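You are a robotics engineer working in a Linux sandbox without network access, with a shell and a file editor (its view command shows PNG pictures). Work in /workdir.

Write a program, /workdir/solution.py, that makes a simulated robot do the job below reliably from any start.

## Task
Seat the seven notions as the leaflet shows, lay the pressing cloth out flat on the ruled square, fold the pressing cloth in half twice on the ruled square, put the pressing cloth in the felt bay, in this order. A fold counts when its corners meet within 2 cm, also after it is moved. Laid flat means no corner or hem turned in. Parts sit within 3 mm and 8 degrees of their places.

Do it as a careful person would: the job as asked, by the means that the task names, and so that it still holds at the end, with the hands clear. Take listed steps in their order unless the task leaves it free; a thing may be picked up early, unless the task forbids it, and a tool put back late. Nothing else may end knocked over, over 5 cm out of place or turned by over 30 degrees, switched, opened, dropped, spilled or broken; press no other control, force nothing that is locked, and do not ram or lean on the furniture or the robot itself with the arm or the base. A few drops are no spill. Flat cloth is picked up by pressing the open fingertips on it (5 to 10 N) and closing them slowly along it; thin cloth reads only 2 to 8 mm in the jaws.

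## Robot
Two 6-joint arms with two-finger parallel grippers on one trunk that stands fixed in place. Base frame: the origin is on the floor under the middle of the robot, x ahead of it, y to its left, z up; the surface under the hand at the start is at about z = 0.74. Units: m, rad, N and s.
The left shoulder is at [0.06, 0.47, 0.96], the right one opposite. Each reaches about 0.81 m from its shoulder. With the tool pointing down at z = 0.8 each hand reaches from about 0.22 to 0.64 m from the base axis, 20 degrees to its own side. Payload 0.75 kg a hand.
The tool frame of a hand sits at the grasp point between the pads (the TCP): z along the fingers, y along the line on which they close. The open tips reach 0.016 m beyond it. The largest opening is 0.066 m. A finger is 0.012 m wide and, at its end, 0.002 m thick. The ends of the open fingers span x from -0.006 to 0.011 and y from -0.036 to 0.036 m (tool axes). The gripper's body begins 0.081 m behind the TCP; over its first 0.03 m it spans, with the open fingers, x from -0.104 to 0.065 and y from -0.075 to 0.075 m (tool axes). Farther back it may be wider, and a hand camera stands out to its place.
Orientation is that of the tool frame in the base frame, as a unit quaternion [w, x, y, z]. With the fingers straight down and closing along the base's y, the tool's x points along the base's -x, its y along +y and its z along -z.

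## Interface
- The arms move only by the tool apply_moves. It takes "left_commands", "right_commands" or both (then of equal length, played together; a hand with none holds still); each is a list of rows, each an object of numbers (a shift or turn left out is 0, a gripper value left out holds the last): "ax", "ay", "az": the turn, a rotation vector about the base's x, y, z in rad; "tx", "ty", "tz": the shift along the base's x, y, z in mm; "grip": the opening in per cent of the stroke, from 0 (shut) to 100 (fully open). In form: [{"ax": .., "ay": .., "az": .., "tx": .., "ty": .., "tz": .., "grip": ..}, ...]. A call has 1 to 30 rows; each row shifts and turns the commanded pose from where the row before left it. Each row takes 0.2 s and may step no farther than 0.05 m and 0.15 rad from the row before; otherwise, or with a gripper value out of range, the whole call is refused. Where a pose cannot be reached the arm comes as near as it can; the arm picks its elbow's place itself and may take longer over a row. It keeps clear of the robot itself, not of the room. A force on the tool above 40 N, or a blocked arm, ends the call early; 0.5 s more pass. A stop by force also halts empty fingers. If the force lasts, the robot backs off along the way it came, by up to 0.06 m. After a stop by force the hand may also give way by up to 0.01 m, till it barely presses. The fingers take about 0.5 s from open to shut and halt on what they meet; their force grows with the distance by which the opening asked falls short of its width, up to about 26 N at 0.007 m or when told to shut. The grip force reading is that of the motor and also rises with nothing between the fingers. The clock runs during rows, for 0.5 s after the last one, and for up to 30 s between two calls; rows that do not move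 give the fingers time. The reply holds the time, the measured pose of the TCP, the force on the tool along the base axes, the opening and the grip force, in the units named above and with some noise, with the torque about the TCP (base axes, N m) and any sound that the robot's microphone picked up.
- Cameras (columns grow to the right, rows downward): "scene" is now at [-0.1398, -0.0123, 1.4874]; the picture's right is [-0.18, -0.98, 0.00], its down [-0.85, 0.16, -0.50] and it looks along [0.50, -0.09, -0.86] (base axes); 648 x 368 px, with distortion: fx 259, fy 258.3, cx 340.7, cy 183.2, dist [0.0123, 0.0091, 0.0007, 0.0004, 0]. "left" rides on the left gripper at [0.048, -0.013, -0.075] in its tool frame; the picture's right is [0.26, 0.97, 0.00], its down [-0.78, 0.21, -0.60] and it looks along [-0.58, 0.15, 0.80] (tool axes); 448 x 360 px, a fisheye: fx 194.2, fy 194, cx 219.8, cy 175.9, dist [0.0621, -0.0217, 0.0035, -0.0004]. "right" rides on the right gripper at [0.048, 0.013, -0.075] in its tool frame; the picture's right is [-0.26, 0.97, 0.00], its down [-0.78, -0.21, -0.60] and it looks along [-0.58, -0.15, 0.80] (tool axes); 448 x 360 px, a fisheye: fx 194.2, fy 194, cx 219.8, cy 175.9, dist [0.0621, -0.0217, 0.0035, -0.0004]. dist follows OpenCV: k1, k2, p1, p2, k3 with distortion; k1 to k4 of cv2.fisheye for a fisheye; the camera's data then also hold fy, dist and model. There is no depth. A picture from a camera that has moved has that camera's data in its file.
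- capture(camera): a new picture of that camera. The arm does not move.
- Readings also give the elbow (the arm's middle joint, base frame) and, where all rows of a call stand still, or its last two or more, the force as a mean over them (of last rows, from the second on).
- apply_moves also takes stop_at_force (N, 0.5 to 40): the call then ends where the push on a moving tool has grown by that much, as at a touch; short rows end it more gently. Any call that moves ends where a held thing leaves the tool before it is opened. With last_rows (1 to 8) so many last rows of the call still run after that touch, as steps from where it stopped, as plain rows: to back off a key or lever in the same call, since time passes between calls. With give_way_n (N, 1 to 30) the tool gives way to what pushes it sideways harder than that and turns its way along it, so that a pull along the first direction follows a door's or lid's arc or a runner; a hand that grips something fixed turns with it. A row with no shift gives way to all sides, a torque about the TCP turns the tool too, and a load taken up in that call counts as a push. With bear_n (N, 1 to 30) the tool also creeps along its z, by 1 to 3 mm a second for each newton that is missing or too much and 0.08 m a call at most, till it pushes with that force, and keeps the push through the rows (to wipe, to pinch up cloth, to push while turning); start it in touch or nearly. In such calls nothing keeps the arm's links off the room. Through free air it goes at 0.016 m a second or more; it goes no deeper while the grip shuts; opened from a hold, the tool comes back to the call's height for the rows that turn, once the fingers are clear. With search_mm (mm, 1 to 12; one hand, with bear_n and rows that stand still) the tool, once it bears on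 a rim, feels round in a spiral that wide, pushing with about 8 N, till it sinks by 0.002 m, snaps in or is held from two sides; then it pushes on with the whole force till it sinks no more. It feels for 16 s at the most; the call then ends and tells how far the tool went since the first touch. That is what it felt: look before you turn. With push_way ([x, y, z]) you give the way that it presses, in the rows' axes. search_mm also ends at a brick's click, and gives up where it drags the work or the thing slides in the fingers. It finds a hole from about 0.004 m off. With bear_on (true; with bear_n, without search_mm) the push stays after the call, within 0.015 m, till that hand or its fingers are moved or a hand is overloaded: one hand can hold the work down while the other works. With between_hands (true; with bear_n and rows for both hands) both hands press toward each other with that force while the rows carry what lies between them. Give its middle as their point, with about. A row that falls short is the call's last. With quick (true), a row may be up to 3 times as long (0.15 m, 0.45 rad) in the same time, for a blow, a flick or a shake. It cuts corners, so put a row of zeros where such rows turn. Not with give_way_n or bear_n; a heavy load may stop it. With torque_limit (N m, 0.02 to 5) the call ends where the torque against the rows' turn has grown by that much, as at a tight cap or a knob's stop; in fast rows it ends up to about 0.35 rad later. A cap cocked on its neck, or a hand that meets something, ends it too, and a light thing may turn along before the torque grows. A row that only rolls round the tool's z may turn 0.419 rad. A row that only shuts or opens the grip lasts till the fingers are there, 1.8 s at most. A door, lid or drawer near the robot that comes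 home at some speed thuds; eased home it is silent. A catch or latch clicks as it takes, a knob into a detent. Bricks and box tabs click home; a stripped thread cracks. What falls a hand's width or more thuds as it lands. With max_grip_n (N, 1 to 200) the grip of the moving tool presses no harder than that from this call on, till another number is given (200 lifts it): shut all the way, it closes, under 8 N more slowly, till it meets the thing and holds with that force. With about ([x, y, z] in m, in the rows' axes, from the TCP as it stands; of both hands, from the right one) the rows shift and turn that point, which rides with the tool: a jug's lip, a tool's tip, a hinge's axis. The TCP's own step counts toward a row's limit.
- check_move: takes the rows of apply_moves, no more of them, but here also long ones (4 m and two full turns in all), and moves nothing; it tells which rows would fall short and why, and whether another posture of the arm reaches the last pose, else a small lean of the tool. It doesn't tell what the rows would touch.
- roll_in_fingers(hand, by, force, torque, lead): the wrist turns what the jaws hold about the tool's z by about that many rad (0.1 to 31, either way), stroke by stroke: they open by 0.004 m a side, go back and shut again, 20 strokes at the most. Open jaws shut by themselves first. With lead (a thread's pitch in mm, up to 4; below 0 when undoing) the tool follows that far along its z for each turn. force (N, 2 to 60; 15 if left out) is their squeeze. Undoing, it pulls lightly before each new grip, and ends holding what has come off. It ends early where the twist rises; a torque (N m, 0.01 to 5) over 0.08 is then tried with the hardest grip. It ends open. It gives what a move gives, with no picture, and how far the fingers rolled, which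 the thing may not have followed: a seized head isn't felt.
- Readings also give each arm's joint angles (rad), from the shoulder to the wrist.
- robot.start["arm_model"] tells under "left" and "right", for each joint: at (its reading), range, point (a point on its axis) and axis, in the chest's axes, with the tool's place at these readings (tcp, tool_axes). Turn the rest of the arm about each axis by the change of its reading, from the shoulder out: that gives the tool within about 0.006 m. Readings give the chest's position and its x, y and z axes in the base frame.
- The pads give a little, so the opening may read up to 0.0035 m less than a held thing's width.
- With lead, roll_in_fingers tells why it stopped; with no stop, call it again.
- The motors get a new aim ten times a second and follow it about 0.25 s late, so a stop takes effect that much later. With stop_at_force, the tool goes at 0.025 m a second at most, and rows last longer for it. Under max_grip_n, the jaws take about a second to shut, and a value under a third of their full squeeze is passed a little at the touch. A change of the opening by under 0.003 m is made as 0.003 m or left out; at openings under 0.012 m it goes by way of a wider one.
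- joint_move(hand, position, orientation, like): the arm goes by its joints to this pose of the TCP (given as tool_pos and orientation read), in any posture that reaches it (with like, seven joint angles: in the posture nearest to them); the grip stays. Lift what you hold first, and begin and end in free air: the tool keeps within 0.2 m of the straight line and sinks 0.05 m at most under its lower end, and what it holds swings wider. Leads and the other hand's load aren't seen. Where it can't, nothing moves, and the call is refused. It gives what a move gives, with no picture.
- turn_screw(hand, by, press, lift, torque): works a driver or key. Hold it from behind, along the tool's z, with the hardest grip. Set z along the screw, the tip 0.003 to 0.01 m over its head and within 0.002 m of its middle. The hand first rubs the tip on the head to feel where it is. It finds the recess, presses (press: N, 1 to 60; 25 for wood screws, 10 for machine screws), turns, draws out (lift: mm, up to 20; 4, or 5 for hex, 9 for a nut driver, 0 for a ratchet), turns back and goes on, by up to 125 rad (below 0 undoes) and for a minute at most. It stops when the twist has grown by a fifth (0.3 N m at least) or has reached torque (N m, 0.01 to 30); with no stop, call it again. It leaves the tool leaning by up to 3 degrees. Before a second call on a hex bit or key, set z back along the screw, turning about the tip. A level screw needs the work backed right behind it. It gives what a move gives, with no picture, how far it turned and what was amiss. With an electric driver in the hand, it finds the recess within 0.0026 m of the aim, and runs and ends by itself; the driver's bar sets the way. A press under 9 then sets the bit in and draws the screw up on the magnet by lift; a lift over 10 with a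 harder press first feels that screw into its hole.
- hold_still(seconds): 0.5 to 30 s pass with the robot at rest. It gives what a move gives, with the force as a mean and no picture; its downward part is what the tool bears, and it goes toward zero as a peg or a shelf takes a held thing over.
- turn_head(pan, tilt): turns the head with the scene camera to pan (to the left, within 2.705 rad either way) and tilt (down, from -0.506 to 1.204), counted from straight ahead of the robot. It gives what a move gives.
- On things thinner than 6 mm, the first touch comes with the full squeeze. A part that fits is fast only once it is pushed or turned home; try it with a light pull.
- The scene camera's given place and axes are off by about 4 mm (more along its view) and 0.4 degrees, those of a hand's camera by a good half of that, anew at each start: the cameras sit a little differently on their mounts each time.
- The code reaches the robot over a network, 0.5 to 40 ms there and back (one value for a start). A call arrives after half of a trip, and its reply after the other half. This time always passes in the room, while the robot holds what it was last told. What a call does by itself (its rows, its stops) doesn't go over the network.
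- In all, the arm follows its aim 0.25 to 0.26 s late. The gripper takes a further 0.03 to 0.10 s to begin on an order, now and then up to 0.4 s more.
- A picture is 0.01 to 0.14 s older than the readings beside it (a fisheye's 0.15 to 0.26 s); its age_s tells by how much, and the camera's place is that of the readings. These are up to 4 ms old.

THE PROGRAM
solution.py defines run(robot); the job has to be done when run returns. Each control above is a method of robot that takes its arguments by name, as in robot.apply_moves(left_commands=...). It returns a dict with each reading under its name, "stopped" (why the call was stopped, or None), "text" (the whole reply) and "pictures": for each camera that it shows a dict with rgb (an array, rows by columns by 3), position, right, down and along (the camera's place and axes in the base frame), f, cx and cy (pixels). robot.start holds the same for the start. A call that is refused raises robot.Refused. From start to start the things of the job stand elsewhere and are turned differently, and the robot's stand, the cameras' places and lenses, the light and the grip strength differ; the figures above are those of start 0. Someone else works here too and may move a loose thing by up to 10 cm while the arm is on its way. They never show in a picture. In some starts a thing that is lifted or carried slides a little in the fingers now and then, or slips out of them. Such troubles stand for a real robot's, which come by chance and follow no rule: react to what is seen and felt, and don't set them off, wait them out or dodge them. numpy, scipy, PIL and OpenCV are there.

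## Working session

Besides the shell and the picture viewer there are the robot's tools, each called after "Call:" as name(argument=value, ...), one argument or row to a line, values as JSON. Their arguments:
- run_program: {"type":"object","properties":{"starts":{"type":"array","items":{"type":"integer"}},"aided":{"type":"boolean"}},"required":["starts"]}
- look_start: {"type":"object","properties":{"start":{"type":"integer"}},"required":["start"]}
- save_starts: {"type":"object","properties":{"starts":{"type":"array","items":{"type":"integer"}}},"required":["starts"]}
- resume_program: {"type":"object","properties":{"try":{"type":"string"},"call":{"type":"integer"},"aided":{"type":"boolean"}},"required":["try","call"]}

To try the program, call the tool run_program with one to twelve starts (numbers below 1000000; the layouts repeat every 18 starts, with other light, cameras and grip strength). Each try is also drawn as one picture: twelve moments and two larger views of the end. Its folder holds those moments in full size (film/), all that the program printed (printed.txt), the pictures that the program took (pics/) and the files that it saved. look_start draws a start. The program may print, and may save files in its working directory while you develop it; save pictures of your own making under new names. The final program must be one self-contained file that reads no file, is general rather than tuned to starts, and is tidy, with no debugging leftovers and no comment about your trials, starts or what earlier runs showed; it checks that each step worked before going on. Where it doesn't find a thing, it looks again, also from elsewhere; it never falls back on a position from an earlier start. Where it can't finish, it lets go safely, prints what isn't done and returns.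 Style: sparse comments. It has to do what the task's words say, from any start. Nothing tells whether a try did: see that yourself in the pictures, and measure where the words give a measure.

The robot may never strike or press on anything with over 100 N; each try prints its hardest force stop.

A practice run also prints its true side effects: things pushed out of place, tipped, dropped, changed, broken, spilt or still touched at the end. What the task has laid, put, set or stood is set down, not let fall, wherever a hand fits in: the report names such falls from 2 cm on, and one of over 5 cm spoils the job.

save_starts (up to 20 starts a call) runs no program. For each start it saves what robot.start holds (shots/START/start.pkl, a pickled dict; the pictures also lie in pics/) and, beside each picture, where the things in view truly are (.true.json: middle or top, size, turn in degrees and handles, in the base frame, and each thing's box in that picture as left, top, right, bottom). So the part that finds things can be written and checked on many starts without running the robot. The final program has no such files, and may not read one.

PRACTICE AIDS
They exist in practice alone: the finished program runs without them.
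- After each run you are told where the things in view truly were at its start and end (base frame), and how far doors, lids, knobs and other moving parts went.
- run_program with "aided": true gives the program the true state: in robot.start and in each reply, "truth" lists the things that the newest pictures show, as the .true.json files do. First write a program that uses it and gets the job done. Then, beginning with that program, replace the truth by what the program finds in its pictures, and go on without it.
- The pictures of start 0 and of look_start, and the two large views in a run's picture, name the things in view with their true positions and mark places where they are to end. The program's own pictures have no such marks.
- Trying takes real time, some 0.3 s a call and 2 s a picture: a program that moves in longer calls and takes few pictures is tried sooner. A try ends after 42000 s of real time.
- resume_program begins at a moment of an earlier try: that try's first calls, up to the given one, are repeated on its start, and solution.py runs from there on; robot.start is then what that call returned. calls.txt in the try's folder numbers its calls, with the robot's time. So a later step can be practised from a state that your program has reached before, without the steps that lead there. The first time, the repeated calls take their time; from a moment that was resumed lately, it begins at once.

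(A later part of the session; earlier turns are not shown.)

View /workdir/view/a.png

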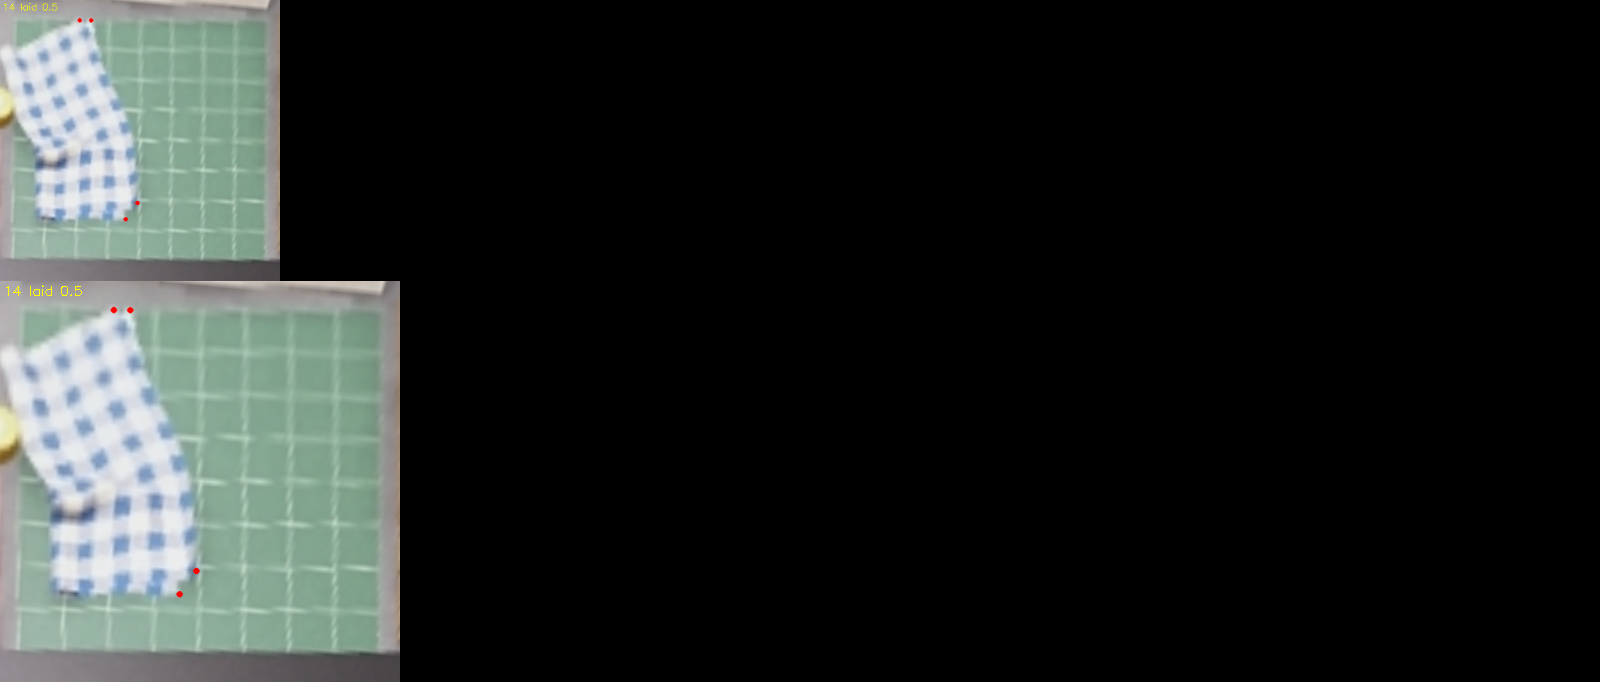

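```bash
cd /workdir; ls; wc -l src/*.py; cat src/a_geometry.py
```

```text
both.sh
build.py
common.py
cs.py
cu.py
dev.py
devhook.py
e.py
e1.py
e10.py
e11.py
e12.py
e13.py
e14.py
e15.py
e16.py
e17.py
e18.py
e19.py
e2.py
e20.py
e21.py
e22.py
e3.py
e4.py
e5.py
e6.py
e7.py
e8.py
e9.py
fs.py
geo.py
kin.py
matfit.py
mont.py
pics
plot.py
pnp0.pkl
pnp5.pkl
runs
sh.py
sheet.py
shots
solution.py
src
start0
t_cloth.py
t_finger.py
view
x.sh
zs.py
  269 src/a_geometry.py
  264 src/b_robot.py
  144 src/c_mat.py
  152 src/d_cloth_sight.py
  224 src/g_cloth.py
 1053 total
"""Seats the notions in the fitting tray, then spreads, folds and stows the pressing cloth."""
import copy
import itertools

import cv2
import numpy as np
from scipy import ndimage, optimize
from scipy.spatial.transform import Rotation

TABLE = 0.74
UP = np.array([0.0, 0.0, 1.0])
DOWN = np.diag([-1.0, 1.0, -1.0])


class Failed(Exception):
    pass


def unit(v):
    v = np.asarray(v, float)
    return v / (np.linalg.norm(v, axis=-1, keepdims=True) + 1e-12)


def length(v):
    return np.linalg.norm(v, axis=-1)


def turn(rotvec):
    return cv2.Rodrigues(np.asarray(rotvec, float))[0]


def turn_between(a, b):
    return Rotation.from_matrix(b @ a.T).as_rotvec()


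def heading(angle):
    return np.stack([np.cos(angle), np.sin(angle), np.zeros_like(angle)], -1)


def bearing(v):
    return np.arctan2(v[1], v[0])


def wrap(angle, period=2 * np.pi):
    return (angle + period / 2) % period - period / 2


def at_height(p, z):
    return np.array([p[0], p[1], z])


class Pose:
    def __init__(self, p, R):
        self.p, self.R = np.array(p, float), np.array(R, float)

    def __call__(self, local):
        return np.asarray(local, float) @ self.R.T + self.p

    def local(self, world):
        return (np.asarray(world, float) - self.p) @ self.R

    def __mul__(self, other):
        return Pose(self(other.p), self.R @ other.R)

    def inverse(self):
        return Pose(-self.p @ self.R, self.R.T)

    def nudged(self, twist):
        return Pose(self.p + twist[:3], turn(twist[3:]) @ self.R)

    def shifted(self, shift):
        return Pose(self.p + shift, self.R)

    def twist_to(self, other):
        return np.r_[other.p - self.p, turn_between(self.R, other.R)]


def flat_pose(x, y, yaw, z=TABLE):
    return Pose([x, y, z], turn(UP * yaw))


class Solid:
    """A block whose upright edges are rounded, up to being a cylinder."""

    def __init__(self, pose, low, high, rounding=0.0):
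        self.pose = pose * Pose(np.add(low, high) / 2, np.eye(3))
        self.half, self.rounding = np.subtract(high, low) / 2, rounding

    def gap(self, points):
        def outside(d):
            return length(np.maximum(d, 0)) + np.minimum(d.max(-1), 0)

        d = np.abs(self.pose.local(points)) - self.half
        return outside(np.stack([outside(d[..., :2] + self.rounding) - self.rounding, d[..., 2]], -1)).min()


def post(foot, radius, height):
    return Solid(Pose(foot, np.eye(3)), [-radius, -radius, -0.05], [radius, radius, height], radius)


def lattice(*axes):
    return np.array(list(itertools.product(*axes)), float)


class View:
    """One picture with its lens and the camera's pose."""

    def __init__(self, picture, gains=1.0):
        self.rgb = (np.asarray(picture["rgb"])[..., :3] * gains).astype(np.float32)
        u, _, v = np.linalg.svd(np.array([picture["right"], picture["down"], picture["along"]], float).T)
        self.pose = Pose(picture["position"], u @ v)
        self.focal = np.array([picture["f"], picture["fy"]], float)
        self.centre = np.array([picture["cx"], picture["cy"]], float)
        self.dist = np.array(picture["dist"], float)
        self.fisheye = picture["model"] == "fisheye"

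    def placed(self, pose):
        view = copy.copy(self)
        view.pose = pose
        return view

    def pixel(self, q):
        x, y, z, k = q[..., 0], q[..., 1], q[..., 2], self.dist
        if self.fisheye:
            r = np.hypot(x, y) + 1e-12
            t = np.arctan2(r, z)
            s = t * t
            d = t * (1 + s * (k[0] + s * (k[1] + s * (k[2] + s * k[3])))) / r
            u, v = x * d, y * d
        else:
            z = np.maximum(z, 0.02)
            x, y = x / z, y / z
            s = x * x + y * y
            d = 1 + s * (k[0] + s * (k[1] + s * k[4]))
            u = x * d + 2 * k[2] * x * y + k[3] * (s + 2 * x * x)
            v = y * d + k[2] * (s + 2 * y * y) + 2 * k[3] * x * y
        return np.stack([u, v], -1) * self.focal + self.centre

    def project(self, points):
        return self.pixel(self.pose.local(points))

    def ray(self, uv):
        m, k = (np.asarray(uv, float) - self.centre) / self.focal, self.dist
        if self.fisheye:
            d = length(m) + 1e-12
            t = d
            for _ in range(8):
                s = t * t
                t = d / (1 + s * (k[0] + s * (k[1] + s * (k[2] + s * k[3]))))
            q = np.concatenate([m * (np.sin(t) / d)[..., None], np.cos(t)[..., None]], -1)
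        else:
            q = np.concatenate([m, np.ones(m.shape[:-1] + (1,))], -1)
            for _ in range(6):
                q[..., :2] -= (self.pixel(q) - uv) / self.focal
        return unit(q) @ self.pose.R.T

    def on_level(self, uv, z):
        ray = self.ray(uv)
        return self.pose.p + ray * ((z - self.pose.p[2]) / ray[..., 2])[..., None]


def sample(image, uv):
    flat = np.asarray(uv, np.float32).reshape(-1, 2)
    width = 1024
    padded = np.zeros((-(-len(flat) // width) * width, 2), np.float32)
    padded[:len(flat)] = flat
    values = cv2.remap(image, padded.reshape(-1, width, 2), None, cv2.INTER_LINEAR)
    return values.reshape((-1,) + image.shape[2:])[:len(flat)].reshape(np.shape(uv)[:-1] + image.shape[2:])


def blur(image, sigma):
    return cv2.GaussianBlur(np.asarray(image, np.float32), (0, 0), sigma)


def disc(radius):
    return cv2.getStructuringElement(cv2.MORPH_ELLIPSE, (2 * radius + 1, 2 * radius + 1))


class Plan:
    """A level raster seen from above: rows run along x, columns along y."""

    def __init__(self, xs, ys, cell, z=TABLE):
        self.origin, self.cell, self.z = np.array([xs[0], ys[0]]), cell, z
        x, y = np.meshgrid(np.arange(xs[0], xs[1], cell), np.arange(ys[0], ys[1], cell), indexing="ij")
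        self.points = np.stack([x, y, np.full_like(x, z)], -1)

    def draw(self, view, image=None):
        return sample(view.rgb if image is None else image, view.project(self.points))

    def index(self, points):
        return ((np.asarray(points)[..., :2] - self.origin) / self.cell)[..., ::-1]

    def point(self, index):
        xy = np.asarray(index, float)[..., ::-1] * self.cell + self.origin
        return np.concatenate([xy, np.full(xy.shape[:-1] + (1,), self.z)], -1)


def segment(a, b, count):
    a, b = np.array(a, float), np.array(b, float)
    points = a + (b - a) * ((np.arange(count) + 0.5) / count)[:, None]
    return points, np.tile(unit(b - a), (count, 1))


def circle(centre, radius, count):
    angles = (np.arange(count) + 0.5) * 2 * np.pi / count
    return np.array(centre, float) + radius * heading(angles), heading(angles + np.pi / 2)


def joined(curves):
    return tuple(np.concatenate(part) for part in zip(*curves))


class Fit:
    """Moves a model's curves onto the peaks of a response that is searched across them.

    curves(x) gives pixels and pixels a little farther along; response(uv) rates profiles,
    which run to the right of the curves as the picture shows them.
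    """

    def __init__(self, curves, response, spread, spans, start=None, least=0.04, noise=0.3):
        prior = np.diag(1 / np.square(spread))
        self.x = np.zeros(len(spread)) if start is None else np.array(start, float)
        self.info = prior * 0
        for span in spans:
            uv, ahead = curves(self.x)
            normal = unit(ahead - uv)[:, ::-1] * [-1, 1]
            steps = np.arange(-span - 3, span + 3.01, 0.5)
            offset, self.strength = self.peaks(response(uv[:, None] + normal[:, None] * steps[:, None]), steps, span)
            found = self.strength > least
            aim = (uv * normal).sum(1) + offset
            for _ in range(3):
                miss = (curves(self.x)[0] * normal).sum(1) - aim
                slope = np.stack([((curves(self.x + 1e-5 * e)[0] * normal).sum(1) - aim - miss) / 1e-5
                                  for e in np.eye(len(spread))], 1)
                weight = found / (1 + (miss / max(0.5, span / 4)) ** 2) ** (1 if span > 3 else 2) / noise ** 2
                self.info = slope.T @ (slope * weight[:, None])
                self.x = self.x - np.linalg.solve(self.info + prior, slope.T @ (weight * miss) + prior @ self.x)
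        self.miss = np.where(found, (curves(self.x)[0] * normal).sum(1) - aim, np.inf)
        self.good = np.abs(self.miss) < 0.8
        self.sigma = np.sqrt(np.diag(np.linalg.inv(self.info + prior)))

    @staticmethod
    def peaks(profiles, steps, span):
        left, mid, right, steps = profiles[:, :-2], profiles[:, 1:-1], profiles[:, 2:], steps[1:-1]
        rating = np.where((mid >= left) & (mid >= right) & (np.abs(steps) <= span), mid, 0)
        best = (np.arange(len(mid)), np.argmax(rating * np.exp(-0.5 * (steps / span) ** 2), 1))
        bend = np.minimum(left[best] - 2 * mid[best] + right[best], -1e-9)
        return steps[best[1]] + np.clip(0.25 * (left[best] - right[best]) / bend, -0.5, 0.5), rating[best]


def rise(profiles):
    return 4 * ndimage.gaussian_filter1d(profiles, 2.0, axis=1, order=1, mode="nearest")


def descend(misses, x, step=0.1, rounds=8):
    """Damped least squares over unknowns of about unit size."""
    miss, damping = misses(x), 0.01
    for _ in range(rounds):
        slope = np.stack([(misses(x + step * e) - miss) / step for e in np.eye(len(x))], 1)
        for _ in range(4):
            trial = x - np.linalg.solve(slope.T @ slope + damping * np.eye(len(x)), slope.T @ miss)
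            after = misses(trial)
            if after @ after < miss @ miss:
                x, miss, damping = trial, after, damping / 3
                break
            damping *= 6
        else:
            break
    return x, miss @ miss
```

```bash
cd /workdir; cat src/b_robot.py
```

```text
JOINTS = [0, 1, 3, 4, 5, 6]
PLAY = np.array([5.0, 10.0, 9.0, 1.0, 2.0, 2.0]) * 1e-3
STIFFNESS = np.array([60.0, 220.0, 250.0, 25.0, 25.0, 10.0])
# Joint zeros, sag of shoulder and elbow, tool offset, base offset and base yaw.
ARM_SPREAD = np.r_[np.radians([1.5, 1, 1, 4, 3, 3]), 0.01, 0.02, [0.001] * 3, [0.006] * 3, 0.006, 0.006, 0.002, 0.006]
PAD = np.array([0.003, 0.0, 0.0])
TIP = 0.016
OPENING = 0.066
REACH = 0.575
FINGER_OUTLINE = np.array([[-0.0115, 0.0356, -0.0141], [-0.0009, 0.0326, 0.0153],
                           [0.0089, 0.0329, 0.016], [0.0119, 0.0438, -0.0027]])
BODY = np.array([[-0.107, -0.075, -0.21], [0.062, 0.075, -0.081]])
PLATFORM = Solid(flat_pose(0, 0, 0), [-0.5, -0.8, -0.2], [0.172, 0.8, 0.095])


def hand_points(width):
    """Points on the fingers and on the gripper's body, in the frame of the pads."""
    back, across, outer, side = lattice(np.r_[0:0.04:0.004, 0.04:0.1:0.01], [0, 0.5, 1], [0, 0.5, 1], [-1, 1]).T
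    fingers = np.c_[(0.006 + 0.15 * back) * across - (0.004 + 0.36 * back) * (1 - across),
                    side * (width / 2 + outer * np.minimum(0.002 + 0.48 * back, 0.042)), TIP - back]
    return np.r_[fingers, lattice(*(np.linspace(a, b, n) for a, b, n in zip(*BODY, (9, 8, 3))))]


def clearance(pose, width, solids):
    points = pose(hand_points(width))
    return min(solid.gap(points) for solid in solids)


def tool_axes(yaw, lean=(0.0, 0.0)):
    """Fingers down with the camera looking toward yaw, then leaning so that they point along lean."""
    return turn([lean[1], -lean[0], 0.0]) @ turn(UP * yaw) @ DOWN


def yaw_and_lean(R):
    angle = np.arccos(np.clip(-R[2, 2], -1, 1))
    lean = unit(R[:2, 2]) * angle
    return bearing(-(turn([-lean[1], lean[0], 0.0]) @ R)[:, 0]), lean


class Arm:
    """An arm whose true pose is learnt from its camera; poses are those of the middle of its pads."""

    def __init__(self, name, start):
        model, chest = start["arm_model"][name], np.array(start["chest position"])
        self.name, self.side = name, 1 if name == "left" else -1
        self.zero = np.array(model["at"])[JOINTS]
        self.limits = np.array(model["range"])[JOINTS]
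        self.pivots = np.array(model["point"])[JOINTS] + chest
        self.axes = unit(np.array(model["axis"])[JOINTS])
        u, _, v = np.linalg.svd(np.array(model["tool_axes"]).T)
        self.rest = Pose(np.array(model["tcp"]) + chest, u @ v)
        self.shoulder = self.pivots[1]
        self.errors, self.doubt = np.zeros(len(ARM_SPREAD)), np.diag(ARM_SPREAD ** 2)
        self.mount_error = np.zeros(3)
        self.slack, self.strain = np.zeros(6), np.zeros(6)
        self.read(start)

    def read(self, reply):
        w, x, y, z = reply[self.name + "_orientation"]
        self.reading = Pose(reply[self.name + "_tool_pos"], Rotation.from_quat([x, y, z, w]).as_matrix())
        angles = np.array(reply[self.name + "_joint angles"])[JOINTS]
        self.q = self.solve(self.reading, angles, lambda q: self.nominal(q)[0])
        self.pose = self.true(self.q)
        self.width = reply[self.name + "_grip_width"]
        self.force = np.array(reply[self.name + "_force"])

    def nominal(self, q):
        R, t, axes, pivots = np.eye(3), np.zeros(3), [], []
        for axis, pivot, angle in zip(self.axes, self.pivots, q - self.zero):
            axes.append(R @ axis)
            pivots.append(R @ pivot + t)
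            R = R @ turn(axis * angle)
            t = pivots[-1] - R @ pivot
        pose = Pose(t, R) * self.rest
        return pose, np.vstack([np.cross(axes, pose.p - np.array(pivots)).T, np.array(axes).T])

    def true(self, q, errors=None):
        e = self.errors if errors is None else errors
        bent = q + e[:6]
        bent[1:3] += e[6:8] * self.nominal(q)[1][2, 1:3]
        return Pose(e[14:17], turn(UP * e[17])) * self.nominal(bent)[0] * Pose(e[8:11] + PAD, turn(e[11:14]))

    def solve(self, goal, q, forward=None):
        forward = forward or self.true
        for _ in range(12):
            miss = forward(q).twist_to(goal)
            if length(miss) < 2e-5:
                break
            J = self.nominal(q)[1]
            q = q + np.clip(np.linalg.solve(J.T @ J + 1e-5 * np.eye(6), J.T @ miss), -0.4, 0.4)
        return q

    def learn(self, twist, info):
        slope = np.stack([self.pose.twist_to(self.true(self.q, self.errors + 1e-5 * e)) / 1e-5
                          for e in np.eye(len(self.errors))], 1)
        info = info @ np.linalg.inv(np.eye(6) + np.diag([0.0005 ** 2] * 3 + [0.002 ** 2] * 3) @ info)
        self.doubt = np.linalg.inv(np.linalg.inv(self.doubt) + slope.T @ info @ slope)
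        self.errors = self.errors + self.doubt @ slope.T @ info @ twist
        self.doubt += np.diag((ARM_SPREAD / 50) ** 2)
        self.pose = self.true(self.q)

    def outward(self, p):
        return bearing(np.asarray(p)[:2] - self.shoulder[:2])

    def lean_to_reach(self, p, limit=REACH):
        """The least outward lean with which the pads get to p."""
        way = heading(self.outward(p))
        for angle in np.radians(np.arange(0, 90, 1.0)):
            if length(p - 0.2 * (way * np.sin(angle) - UP * np.cos(angle)) - self.shoulder) < limit:
                break
        return way[:2] * angle

    def over(self, p, yaw=None):
        p = np.array(p, float)
        return Pose(p, tool_axes(self.outward(p) if yaw is None else yaw, self.lean_to_reach(p)))

    def reaches(self, pose, limit=REACH + 0.008):
        return length(pose([0, 0, -0.2]) - self.shoulder) < limit

    def solid(self):
        return Solid(self.pose, *BODY)

    def between(self, a, b, part):
        (yaw_a, lean_a), (yaw_b, lean_b) = yaw_and_lean(a.R), yaw_and_lean(b.R)
        yaw_a, yaw_b = (self.outward(p) + wrap(yaw - self.outward(p)) for p, yaw in ((a.p, yaw_a), (b.p, yaw_b)))
        return Pose(a.p + (b.p - a.p) * part, tool_axes(yaw_a + (yaw_b - yaw_a) * part, lean_a + (lean_b - lean_a) * part))

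    def rows(self, poses, loads):
        """Rows through these poses that press down with these loads and take up the joints' friction."""
        rows, q, slack = [], self.q, self.slack
        last = self.nominal(q + slack + self.strain)[0]
        for pose, load in zip(poses, loads):
            ahead = self.solve(pose, q)
            slack = np.clip(slack + np.clip(8 * (ahead - q), -1.2 * PLAY, 1.2 * PLAY), -PLAY, PLAY)
            self.strain = -load * self.nominal(ahead)[1][2] / STIFFNESS
            q, command = ahead, self.nominal(ahead + slack + self.strain)[0]
            step = last.twist_to(command)
            step /= max(1, length(step[:3]) / 0.049, length(step[3:]) / 0.148)
            last = last.nudged(step)
            rows.append(dict(zip(("tx", "ty", "tz", "ax", "ay", "az"), map(float, step * [1e3, 1e3, 1e3, 1, 1, 1]))))
        return rows, q + slack


class Rig:
    def __init__(self, robot):
        self.robot = robot
        self.left, self.right = self.arms = [Arm(name, robot.start) for name in ("left", "right")]
        self.scene_fix = Pose(np.zeros(3), np.eye(3))
        self.gains = {camera: np.ones(3) for camera in ("scene", "left", "right")}
        self.mat = None
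        self.fixtures = []
        self.cloth_y = 0.0

    def take(self, reply):
        for arm in self.arms:
            arm.read(reply)
            if reply["stopped"]:
                arm.slack, arm.strain = np.zeros(6), np.zeros(6)
        self.reply = reply
        return not reply["stopped"] and "out of reach" not in reply["text"]

    def play(self, paths, grips=None, loads=0.0, **options):
        """Runs one pose a row for each arm; False if the call stopped or fell short."""
        count = len(next(iter(paths.values())))
        for first in range(0, count, 30):
            commands, aims = {}, {}
            for arm, poses in paths.items():
                rows, aims[arm] = arm.rows(poses[first:first + 30], np.broadcast_to(loads, count)[first:])
                if grips and arm in grips:
                    for row, width in zip(rows, np.broadcast_to(grips[arm], count)[first:]):
                        row["grip"] = float(np.clip(100 * width / OPENING, 0, 100))
                commands[arm.name + "_commands"] = rows
            done = self.take(self.robot.apply_moves(**commands, **options))
            for arm, aim in aims.items():
                arm.slack, arm.strain = np.clip(aim - arm.q, -PLAY, PLAY) * done, arm.strain * done
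            if not done:
                return False
        return True

    def move(self, routes, step=0.03, grips=None, **options):
        """Takes the arms together along lists of waypoints, easing in and out."""
        routes = {arm: [arm.pose] + (route if isinstance(route, list) else [route]) for arm, route in routes.items()}
        legs = []
        for i in range(len(next(iter(routes.values()))) - 1):
            size = 1e-4
            for arm, route in routes.items():
                swing = 4 * length(route[i].twist_to(arm.between(route[i], route[i + 1], 0.25))[3:])
                size = max(size, length(route[i + 1].p - route[i].p) / step, swing / min(0.11, 8 * step))
            legs.append(size)
        marks = np.r_[0, np.cumsum(legs)]
        speeds = np.ones(int(np.ceil(marks[-1])))
        if marks[-1] * step > 0.012 and step > 0.006:
            speeds = np.r_[0.4, speeds, 0.5, 0.2, 0.05]
        places = np.interp(np.cumsum(speeds) / speeds.sum() * marks[-1], marks, np.arange(len(marks)))
        paths = {arm: [arm.between(route[i], route[i + 1], t - i) for t in places for i in [min(int(t), len(legs) - 1)]]
                 for arm, route in routes.items()}
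        return self.play(paths, grips, **options)

    def settle(self, goals, within=0.001, tries=8):
        for _ in range(tries):
            misses = {arm: arm.pose.twist_to(goal) for arm, goal in goals.items()}
            off = {arm: goals[arm] for arm, miss in misses.items() if length(miss[:3]) > within or length(miss[3:]) > 0.015}
            if not off:
                return True
            if not self.move(off, step=0.01):
                return False
        return False

    def go(self, arm, route, step=0.03, width=None, within=0.004):
        route = route if isinstance(route, list) else [route]
        done = self.move({arm: route}, step, None if width is None else {arm: width})
        if done:
            self.settle({arm: route[-1]}, within)
        return done

    def grip(self, widths, rows=1, **options):
        """Takes the fingers to these openings, evenly over the rows."""
        commands = {arm.name + "_commands": [{"grip": float(np.clip(100 * w / OPENING, 0, 100))}
                                             for w in np.linspace(arm.width, width, rows + 1)[1:]]
                    for arm, width in widths.items()}
        return self.take(self.robot.apply_moves(**commands, **options))

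    def let_go(self, arms, width, rows=3):
        for _ in range(3):
            self.grip({arm: width for arm in arms}, rows)
            if all(arm.width > width - 0.004 for arm in arms):
                return

    def pause(self, seconds=0.5):
        self.take(self.robot.hold_still(seconds=seconds))

    def look(self, arm):
        self.pause()
        view = View(self.robot.capture(camera=arm.name)["pictures"][arm.name], self.gains[arm.name])
        view.mount = (arm.reading.inverse() * view.pose).shifted(-PAD - arm.mount_error)
        return view.placed(arm.pose * view.mount)

    def scene(self):
        view = View(self.robot.capture(camera="scene")["pictures"]["scene"], self.gains["scene"])
        return view.placed(self.scene_fix * view.pose)

    def park(self, *arms):
        routes = {}
        for arm in arms:
            rest = arm.over([0.33, arm.side * 0.5, 1.02], 0.0)
            if length(rest.p - arm.pose.p) > 0.03:
                routes[arm] = [arm.pose.shifted(UP * np.clip(0.9 - arm.pose.p[2], 0, 0.2)), rest]
        if routes:
            self.move(routes, step=0.035)


def fingers_offset(view):
    """How far the open fingers lie from where the camera's given mount puts them."""
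    curves = []
    for side in (1, -1):
        corners = FINGER_OUTLINE * [1, side, 1] - PAD
        for a, b, count in zip(corners, corners[1:], (14, 6, 14)):
            ends = [a + (b - a) * 0.15, b - (b - a) * 0.15]
            curves.append(segment(*ends[::-side], count))
    points, along = joined(curves)
    view, grey = view.placed(view.mount), view.rgb.mean(-1) / 255
    fit = Fit(lambda x: (view.project(points + x), view.project(points + x + 1e-4 * along)),
              lambda uv: rise(sample(grey, uv)), [0.003] * 3, [12, 8, 4, 2], least=0.08)
    return fit.x if fit.good.mean() > 0.7 else None
```

```bash
cd /workdir; cat src/c_mat.py src/d_cloth_sight.py
```

```text
MAT = np.array([0.36, 0.38])
MAT_COLOUR = np.array([0.81, 1.0, 0.89])
MAT_LINES = joined([segment(*(np.array([[t, -0.5, 0], [t, 0.5, 0]])[:, order] * np.r_[MAT, 1]), 32)
                    for t in np.arange(-3, 4) / 8 for order in ([0, 1, 2], [1, 0, 2])])


def ruled_lines(rgb, size=7):
    """Where a picture is green, and how strongly pale lines stand out on that green."""
    smooth = blur(rgb, 0.8)
    ground = cv2.morphologyEx(smooth, cv2.MORPH_OPEN, np.ones((size, size), np.uint8))
    r, g, b = np.moveaxis(ground, -1, 0)
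    green = ((g > 1.02 * r) & (g > 1.02 * b) & (2 * g > 1.1 * (r + b)) & (g > 60) & (r > 0.55 * g)).astype(np.float32)
    return green, (smooth[..., 0] - r) / (g + 20) * cv2.erode(green, np.ones((3, 3), np.uint8))


def along_ridges(ridges):
    return lambda uv: ndimage.gaussian_filter1d(sample(ridges, uv), 1.5, axis=1)


def find_mat(view):
    green, ridges = ruled_lines(view.rgb, 5)
    plan = Plan((0.0, 0.95), (-0.7, 0.5), 0.004)
    seen = plan.draw(view, green)
    lines = blur(np.clip(plan.draw(view, ridges) / 0.05, 0, 1), 1.0)
    stencil = Plan((-0.26, 0.261), (-0.26, 0.261), 0.004)
    best = (0, None)
    for yaw in np.radians(np.arange(-30, 31, 2)):
        local = flat_pose(0, 0, yaw).local(stencil.points)[..., :2] / MAT
        edge = np.abs(local).max(-1)
        area = np.where(edge < 0.5, 1, -1.0 * (edge < 0.55)).astype(np.float32)
        ruled = ((np.abs(wrap(local, 1 / 8)).min(-1) < 0.01) & (edge < 0.48)).astype(np.float32)
        rating = cv2.filter2D(seen, -1, area, borderType=0) + cv2.filter2D(lines, -1, ruled, borderType=0)
        _, top, _, place = cv2.minMaxLoc(rating)
        if top > best[0]:
            best = (top, np.r_[plan.point(place)[:2], yaw])
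    if best[0] < 3000:
        return None
    points, along = MAT_LINES

    def curves(x):
        mat = flat_pose(*(best[1] + x))
        return view.project(mat(points)), view.project(mat(points + 1e-4 * along))

    fit = Fit(curves, along_ridges(ridges), [0.01, 0.01, 0.05], [4, 3, 2], least=0.015)
    return flat_pose(*(best[1] + fit.x)) if np.isfinite(fit.miss).sum() > 120 else None


def fit_on_mat(view, mat, pivot, spread, spans, start=None):
    """The twist about the pivot that brings a view's camera into line with the mat's ruling."""
    points, along = mat(MAT_LINES[0]), MAT_LINES[1] @ mat.R.T
    hold = Pose(pivot, np.eye(3))
    mount = hold.inverse() * view.pose

    def curves(x):
        moved = view.placed(hold.nudged(x) * mount)
        return moved.project(points), moved.project(points + 1e-4 * along)

    if not hasattr(view, "ridges"):
        view.green, view.ridges = ruled_lines(view.rgb, 7 if view.fisheye else 5)
    fit = Fit(curves, along_ridges(view.ridges), spread, spans, start, least=0.03 if view.fisheye else 0.015)
    fit.view = view.placed(hold.nudged(fit.x) * mount)
    return fit


def first_fit_on_mat(view, mat, pivot):
    """As fit_on_mat, for an arm that may be several degrees off."""
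    view.green, view.ridges = ruled_lines(view.rgb)
    near = blur(np.clip(view.ridges / 0.1, 0, 1), 3)
    cells = (np.array(list(itertools.product(range(-5, 5), range(-5, 5)))) + 0.5) / 8
    centres, inside = mat(np.c_[cells * MAT, np.zeros(len(cells))]), np.abs(cells).max(1) < 0.5
    hold, points = Pose(pivot, np.eye(3)), mat(MAT_LINES[0])
    mount = hold.inverse() * view.pose

    def on_green(moved):
        return sample(view.green, moved.project(centres)) @ np.where(inside, 1, -1)

    def rating(x):
        moved = view.placed(hold.nudged(x) * mount)
        return sample(near, moved.project(points)).sum() + on_green(moved)

    shifts = [np.zeros(3)] + [0.012 * heading(a) for a in np.arange(4) * np.pi / 2]
    starts = [np.r_[shift, np.radians(angles)] for shift in shifts
              for angles in itertools.product(np.arange(-9, 10, 3), repeat=3)]
    fits = [fit_on_mat(view, mat, pivot, [0.015] * 3 + [0.1] * 3, [12, 8, 5, 3, 2], x)
            for x in sorted(starts, key=rating)[-8:]]
    return max(fits, key=lambda fit: fit.good.sum() + 5 * on_green(fit.view) - 4 * (length(fit.x[:3]) / 0.008) ** 2)


def look_on_mat(rig, arm):
    """A picture whose camera is placed by the mat's ruling, from which the arm learns too."""
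    view = rig.look(arm)
    fit = fit_on_mat(view, rig.mat, arm.pose.p, [0.004] * 3 + [0.02] * 3, [10, 6, 3, 2])
    fit.view.sure = fit.good.sum() > 70 and fit.good.sum() > 0.7 * np.isfinite(fit.miss).sum()
    if not fit.view.sure:
        view.sure = False
        return view
    arm.learn(fit.x, fit.info)
    return fit.view


def white_balance(view, mat):
    cells = (np.array(list(itertools.product(range(-4, 4), repeat=2))) + 0.5) / 8
    uv = view.project(mat(np.c_[cells * MAT, np.zeros(len(cells))]))
    colour = np.median(sample(view.rgb, uv)[sample(view.green, uv) > 0.9], 0)
    return MAT_COLOUR * colour[1] / colour


def calibrate_scene(rig):
    for pan, tilt in ((-0.1, 0.9), (-0.25, 1.0), (0.1, 1.0), (-0.1, 0.75)):
        rig.take(rig.robot.turn_head(pan=pan, tilt=tilt))
        rig.pause()
        view = rig.scene()
        rig.mat = find_mat(view)
        if rig.mat is not None:
            fit = fit_on_mat(view, rig.mat, view.pose.p, [0.005, 0.005, 0.008] + [0.007] * 3, [3, 2, 2])
            rig.scene_fix = fit.view.pose * view.pose.inverse()
            rig.gains["scene"] = white_balance(fit.view, rig.mat)
            return fit.view
    raise Failed("the ruled square was not found")


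def calibrate_arm(rig, arm):
    x, y = rig.mat.p[:2]
    near = np.clip(y + arm.side * 0.1, -0.3, 0.04) if arm.side < 0 else max(y + 0.12, 0.0)
    stations = [(x - 0.06, near, 0.97, -0.5), (x - 0.08, near - 0.03 * arm.side, 0.9, 0.0), (x, near, 0.9, -0.9)]
    known = 0
    for *p, swing in stations + [(a, b, c + 0.03, d + 0.3) for a, b, c, d in stations]:
        rig.go(arm, arm.over(p, arm.outward(p) - arm.side * swing), width=OPENING, within=0.02)
        if known:
            known += look_on_mat(rig, arm).sure
        else:
            view = rig.look(arm)
            offset = fingers_offset(view)
            if offset is None:
                continue
            view.mount = view.mount.shifted(-offset)
            fit = first_fit_on_mat(view.placed(arm.pose * view.mount), rig.mat, arm.pose.p)
            if fit.good.sum() > 150 and length(fit.x[:3]) < 0.028:
                arm.mount_error, known = offset, 1
                arm.learn(fit.x, fit.info)
                rig.gains[arm.name] = white_balance(fit.view, rig.mat)
        if known == 3:
            return
    raise Failed(f"the {arm.name} camera could not be matched to the ruled square")
CLOTH = 0.3
CHECK = CLOTH / 8
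BAND = 0.0165


def tints(rgb):
    """How green and how blue each pixel is, whatever its brightness."""
    r, g, b = np.moveaxis(rgb, -1, 0)
    level = (r + g + b) / 3 + 10
    return (g - (r + b) / 2) / level, (b - r) / level


def soft_step(x, width):
    return 0.5 + 0.5 * np.tanh(x / width)


def stripes(u, width):
    """1 on the gingham's blue bands; u runs from a hem that begins with a white one."""
    return soft_step(BAND / 2 - np.abs(wrap(u + BAND / 2, CHECK)), width)


def find_checks(view, mat):
    """Where the cloth's blue checks lie, on the ruled square or off it."""
    plan = Plan(mat.p[0] + np.array([-0.25, 0.3]), mat.p[1] + np.array([-0.5, 0.7]), 0.003, TABLE + 0.008)
    rgb = plan.draw(view, blur(view.rgb, 0.6))
    blue, level = tints(rgb)[1].astype(np.float32), rgb.mean(-1)
    blue = np.where(level > 0.4 * np.median(level), np.maximum(blue, 0), 0).astype(np.float32)
    checks = (cv2.morphologyEx(blue, cv2.MORPH_TOPHAT, disc(6)) > 0.17) & (blue > 0.22)
    checks &= cv2.dilate(level, disc(5)) > 1.1 * np.median(level)
    count, parts = cv2.connectedComponents(cv2.dilate(checks.astype(np.uint8), disc(6)))
    spots = cv2.connectedComponents(checks.astype(np.uint8))[1]
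    votes = [0] + [len(np.unique(spots[checks & (parts == i)])) for i in range(1, count)]
    return plan.points[checks & (parts == np.argmax(votes))] if max(votes) >= 6 else None


class Corner:
    """Where two hems meet; blue tells for each whether it begins with a blue band."""

    def __init__(self, p, hems, blue=(0, 0), misfit=0.0):
        self.p, self.hems, self.blue, self.misfit = p, hems, blue, misfit
        self.inward = unit(unit(hems).sum(0))
        self.tip = p

    @property
    def short(self):
        return (self.tip - self.p) @ self.inward

    def next_to(self, other):
        return (sum(self.blue) + sum(other.blue)) % 2 == 1


class ClothMap:
    """The cloth on the ruled square, seen from above."""

    def __init__(self, view, mat, cell=0.0015):
        self.view, self.mat = view, mat
        self.plan = plan = Plan(mat.p[0] + np.array([-0.24, 0.24]), mat.p[1] + np.array([-0.25, 0.25]), cell, TABLE + 0.001)
        rgb = plan.draw(view, blur(view.rgb, 0.5))
        green, blue = tints(rgb)
        level = rgb.mean(-1)
        self.on_mat = (np.abs(mat.local(plan.points)[..., :2]) < MAT / 2 - 0.003).all(-1)
        bare = self.on_mat & (green > 0.11) & (level > 50)
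        bright, tint = (np.median(level[bare]), np.median(green[bare])) if bare.sum() > 100 else (150, 0.16)
        self.seen = cv2.erode((level > 0.42 * bright).astype(np.uint8), disc(2)) > 0
        unruled = cv2.morphologyEx(np.where(self.seen, green, 0).astype(np.float32), cv2.MORPH_CLOSE, disc(2))
        self.cover = np.clip((0.75 - unruled / tint) / 0.55, 0, 1)
        self.blue = np.clip(blue * self.cover, -0.1, 1).astype(np.float32)
        checks = (self.blue > 0.25) & self.seen & (self.cover > 0.5)
        beyond = cv2.dilate(checks.astype(np.uint8), disc(int(0.02 / cell))) > 0
        mask = np.where(self.on_mat, self.cover > 0.5, beyond) & self.seen
        count, parts = cv2.connectedComponents(cv2.morphologyEx(mask.astype(np.uint8), cv2.MORPH_OPEN, disc(2)))
        votes = np.bincount(parts[checks & self.on_mat], minlength=count) * (np.arange(count) > 0)
        self.mask = ndimage.binary_fill_holes((votes > 0.15 * votes.max())[parts])
        self.area = self.mask.sum() * cell ** 2
        self.layers = np.dstack([self.cover, self.blue, self.seen, self.seen & self.on_mat]).astype(np.float32)
        rim = self.mask & ~ndimage.binary_erosion(self.mask)
        self.rim = plan.points[rim & ndimage.binary_erosion(self.seen & self.on_mat, iterations=2)]
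        self.enclosed = len(self.rim) / max(rim.sum(), 1)

    def sheet(self):
        """The four corners of spread or folded cloth: near left, near right, far right, far left."""
        if self.area < 0.012:
            return None
        box = cv2.boxPoints(cv2.minAreaRect((1e3 * self.plan.points[self.mask][:, :2]).astype(np.float32))) / 1e3
        box = np.c_[box, np.full(4, self.plan.z)]
        box = box[np.argsort([(bearing(self.mat.R.T @ (p - box.mean(0))) - np.pi / 2) % (2 * np.pi) for p in box])]
        corners = [self.square_corner(Corner(p, unit([box[(i + 1) % 4] - p, box[i - 1] - p]))) for i, p in enumerate(box)]
        return None if None in corners else corners

    def square_corner(self, guess):
        """Where the hems near a guessed corner would meet, and the tip that the cloth has there."""
        p, hems = guess.p, unit(guess.hems)
        for band in (0.04, 0.02, 0.012):
            along = np.linalg.solve(hems[:, :2].T, (self.rim - p)[:, :2].T)
            lines = []
            for u, v in (along, along[::-1]):
                near = (u > 0.035) & (u < 0.115) & (np.abs(v) < band) & (v < u - 0.01)
                if near.sum() < 8 or np.ptp(u[near]) < 0.02:
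                    return None
                slope = np.cov(u[near], v[near])[0, 1] / (np.var(u[near]) + 0.007 ** 2)
                lines.append((slope, v[near].mean() - slope * u[near].mean()))
            (a, b), (c, d) = lines
            p = p + np.linalg.solve([[1, -c], [-a, 1]], [d, b]) @ hems
            hems = unit(np.array([[1, a], [c, 1]]) @ hems)
        corner = Corner(p, hems)
        depth = (self.rim - p) @ corner.inward
        depth[length(self.rim - p) > 0.07] = 1
        corner.tip = self.rim[depth < depth.min() + 0.002].mean(0)
        return corner if depth.min() < 1 else None

    def corners(self, near=None, within=np.inf):
        found = []
        reach = int(0.02 / self.plan.cell)
        for outline in cv2.findContours(self.mask.astype(np.uint8), cv2.RETR_EXTERNAL, cv2.CHAIN_APPROX_NONE)[0]:
            points = self.plan.point(outline[:, 0])
            a, b = unit(np.roll(points, reach, 0) - points), unit(np.roll(points, -reach, 0) - points)
            sharp = ndimage.gaussian_filter1d((a * b).sum(1), 2, mode="wrap")
            inside = sample(self.mask.astype(np.float32), self.plan.index(points + 0.008 * unit(a + b))) > 0.5
            for i in np.flatnonzero((sharp == ndimage.maximum_filter1d(sharp, reach, mode="wrap")) & (sharp > -0.55) & inside):
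                if near is None or length(points[i] - near) < within:
                    found.append(self.match(points[i], unit(a[i] + b[i])))
        return sorted((c for c in found if c.misfit < 1.5), key=lambda c: c.misfit)

    def match(self, p, inward):
        """Fits the gingham's corner patterns to the outline's point p and keeps the best."""
        u, v = np.meshgrid(*[np.arange(-0.009, 0.056, 0.003)] * 2)
        weight = np.exp(-(np.maximum(u, 0) ** 2 + np.maximum(v, 0) ** 2) / (2 * 0.035 ** 2))
        soft = np.clip(1.0 * length(p - self.view.pose.p) / self.view.focal[0], 0.002, 0.004)
        wedge = soft_step(u, soft) * soft_step(v, soft)
        inner = weight * soft_step(u - 0.002, 0.001) * soft_step(v - 0.002, 0.001)
        angles = bearing(inward) + np.array([np.pi / 4, -np.pi / 4])

        def frame(x):
            return p - 0.002 * inward + np.r_[x[:2] * 0.005, 0], heading(angles + 0.15 * x[2:4]) * (1 + 0.07 * x[4:, None])

        def misses(x, pattern):
            origin, hems = frame(x)
            cover, blue, seen, known = np.moveaxis(sample(self.layers, self.plan.index(
                origin + u[..., None] * hems[0] + v[..., None] * hems[1])), -1, 0)
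            w = inner * seen + 1e-6
            blue, pattern = (z - np.average(z, weights=w) for z in (blue, pattern))
            blue, pattern = (z / np.sqrt((w * z * z).sum() + 1e-4) for z in (blue, pattern))
            outline = np.where(known > 0.5, cover - wedge, 0.25) * np.sqrt(weight / weight.sum()) * 5
            return np.r_[outline.ravel(), (1.3 * np.sqrt(w) * (blue - pattern)).ravel(), 0.1 * x]

        best = None
        for blue in itertools.product((0, 1), repeat=2):
            a, b = (stripes(z - BAND * k, soft) for z, k in zip((u, v), blue))
            x, cost = descend(lambda x: misses(x, a * b + 0.2 * (a + b)), np.zeros(6))
            if best is None or cost < best.misfit:
                best = Corner(*frame(x), blue, cost)
        return best
```

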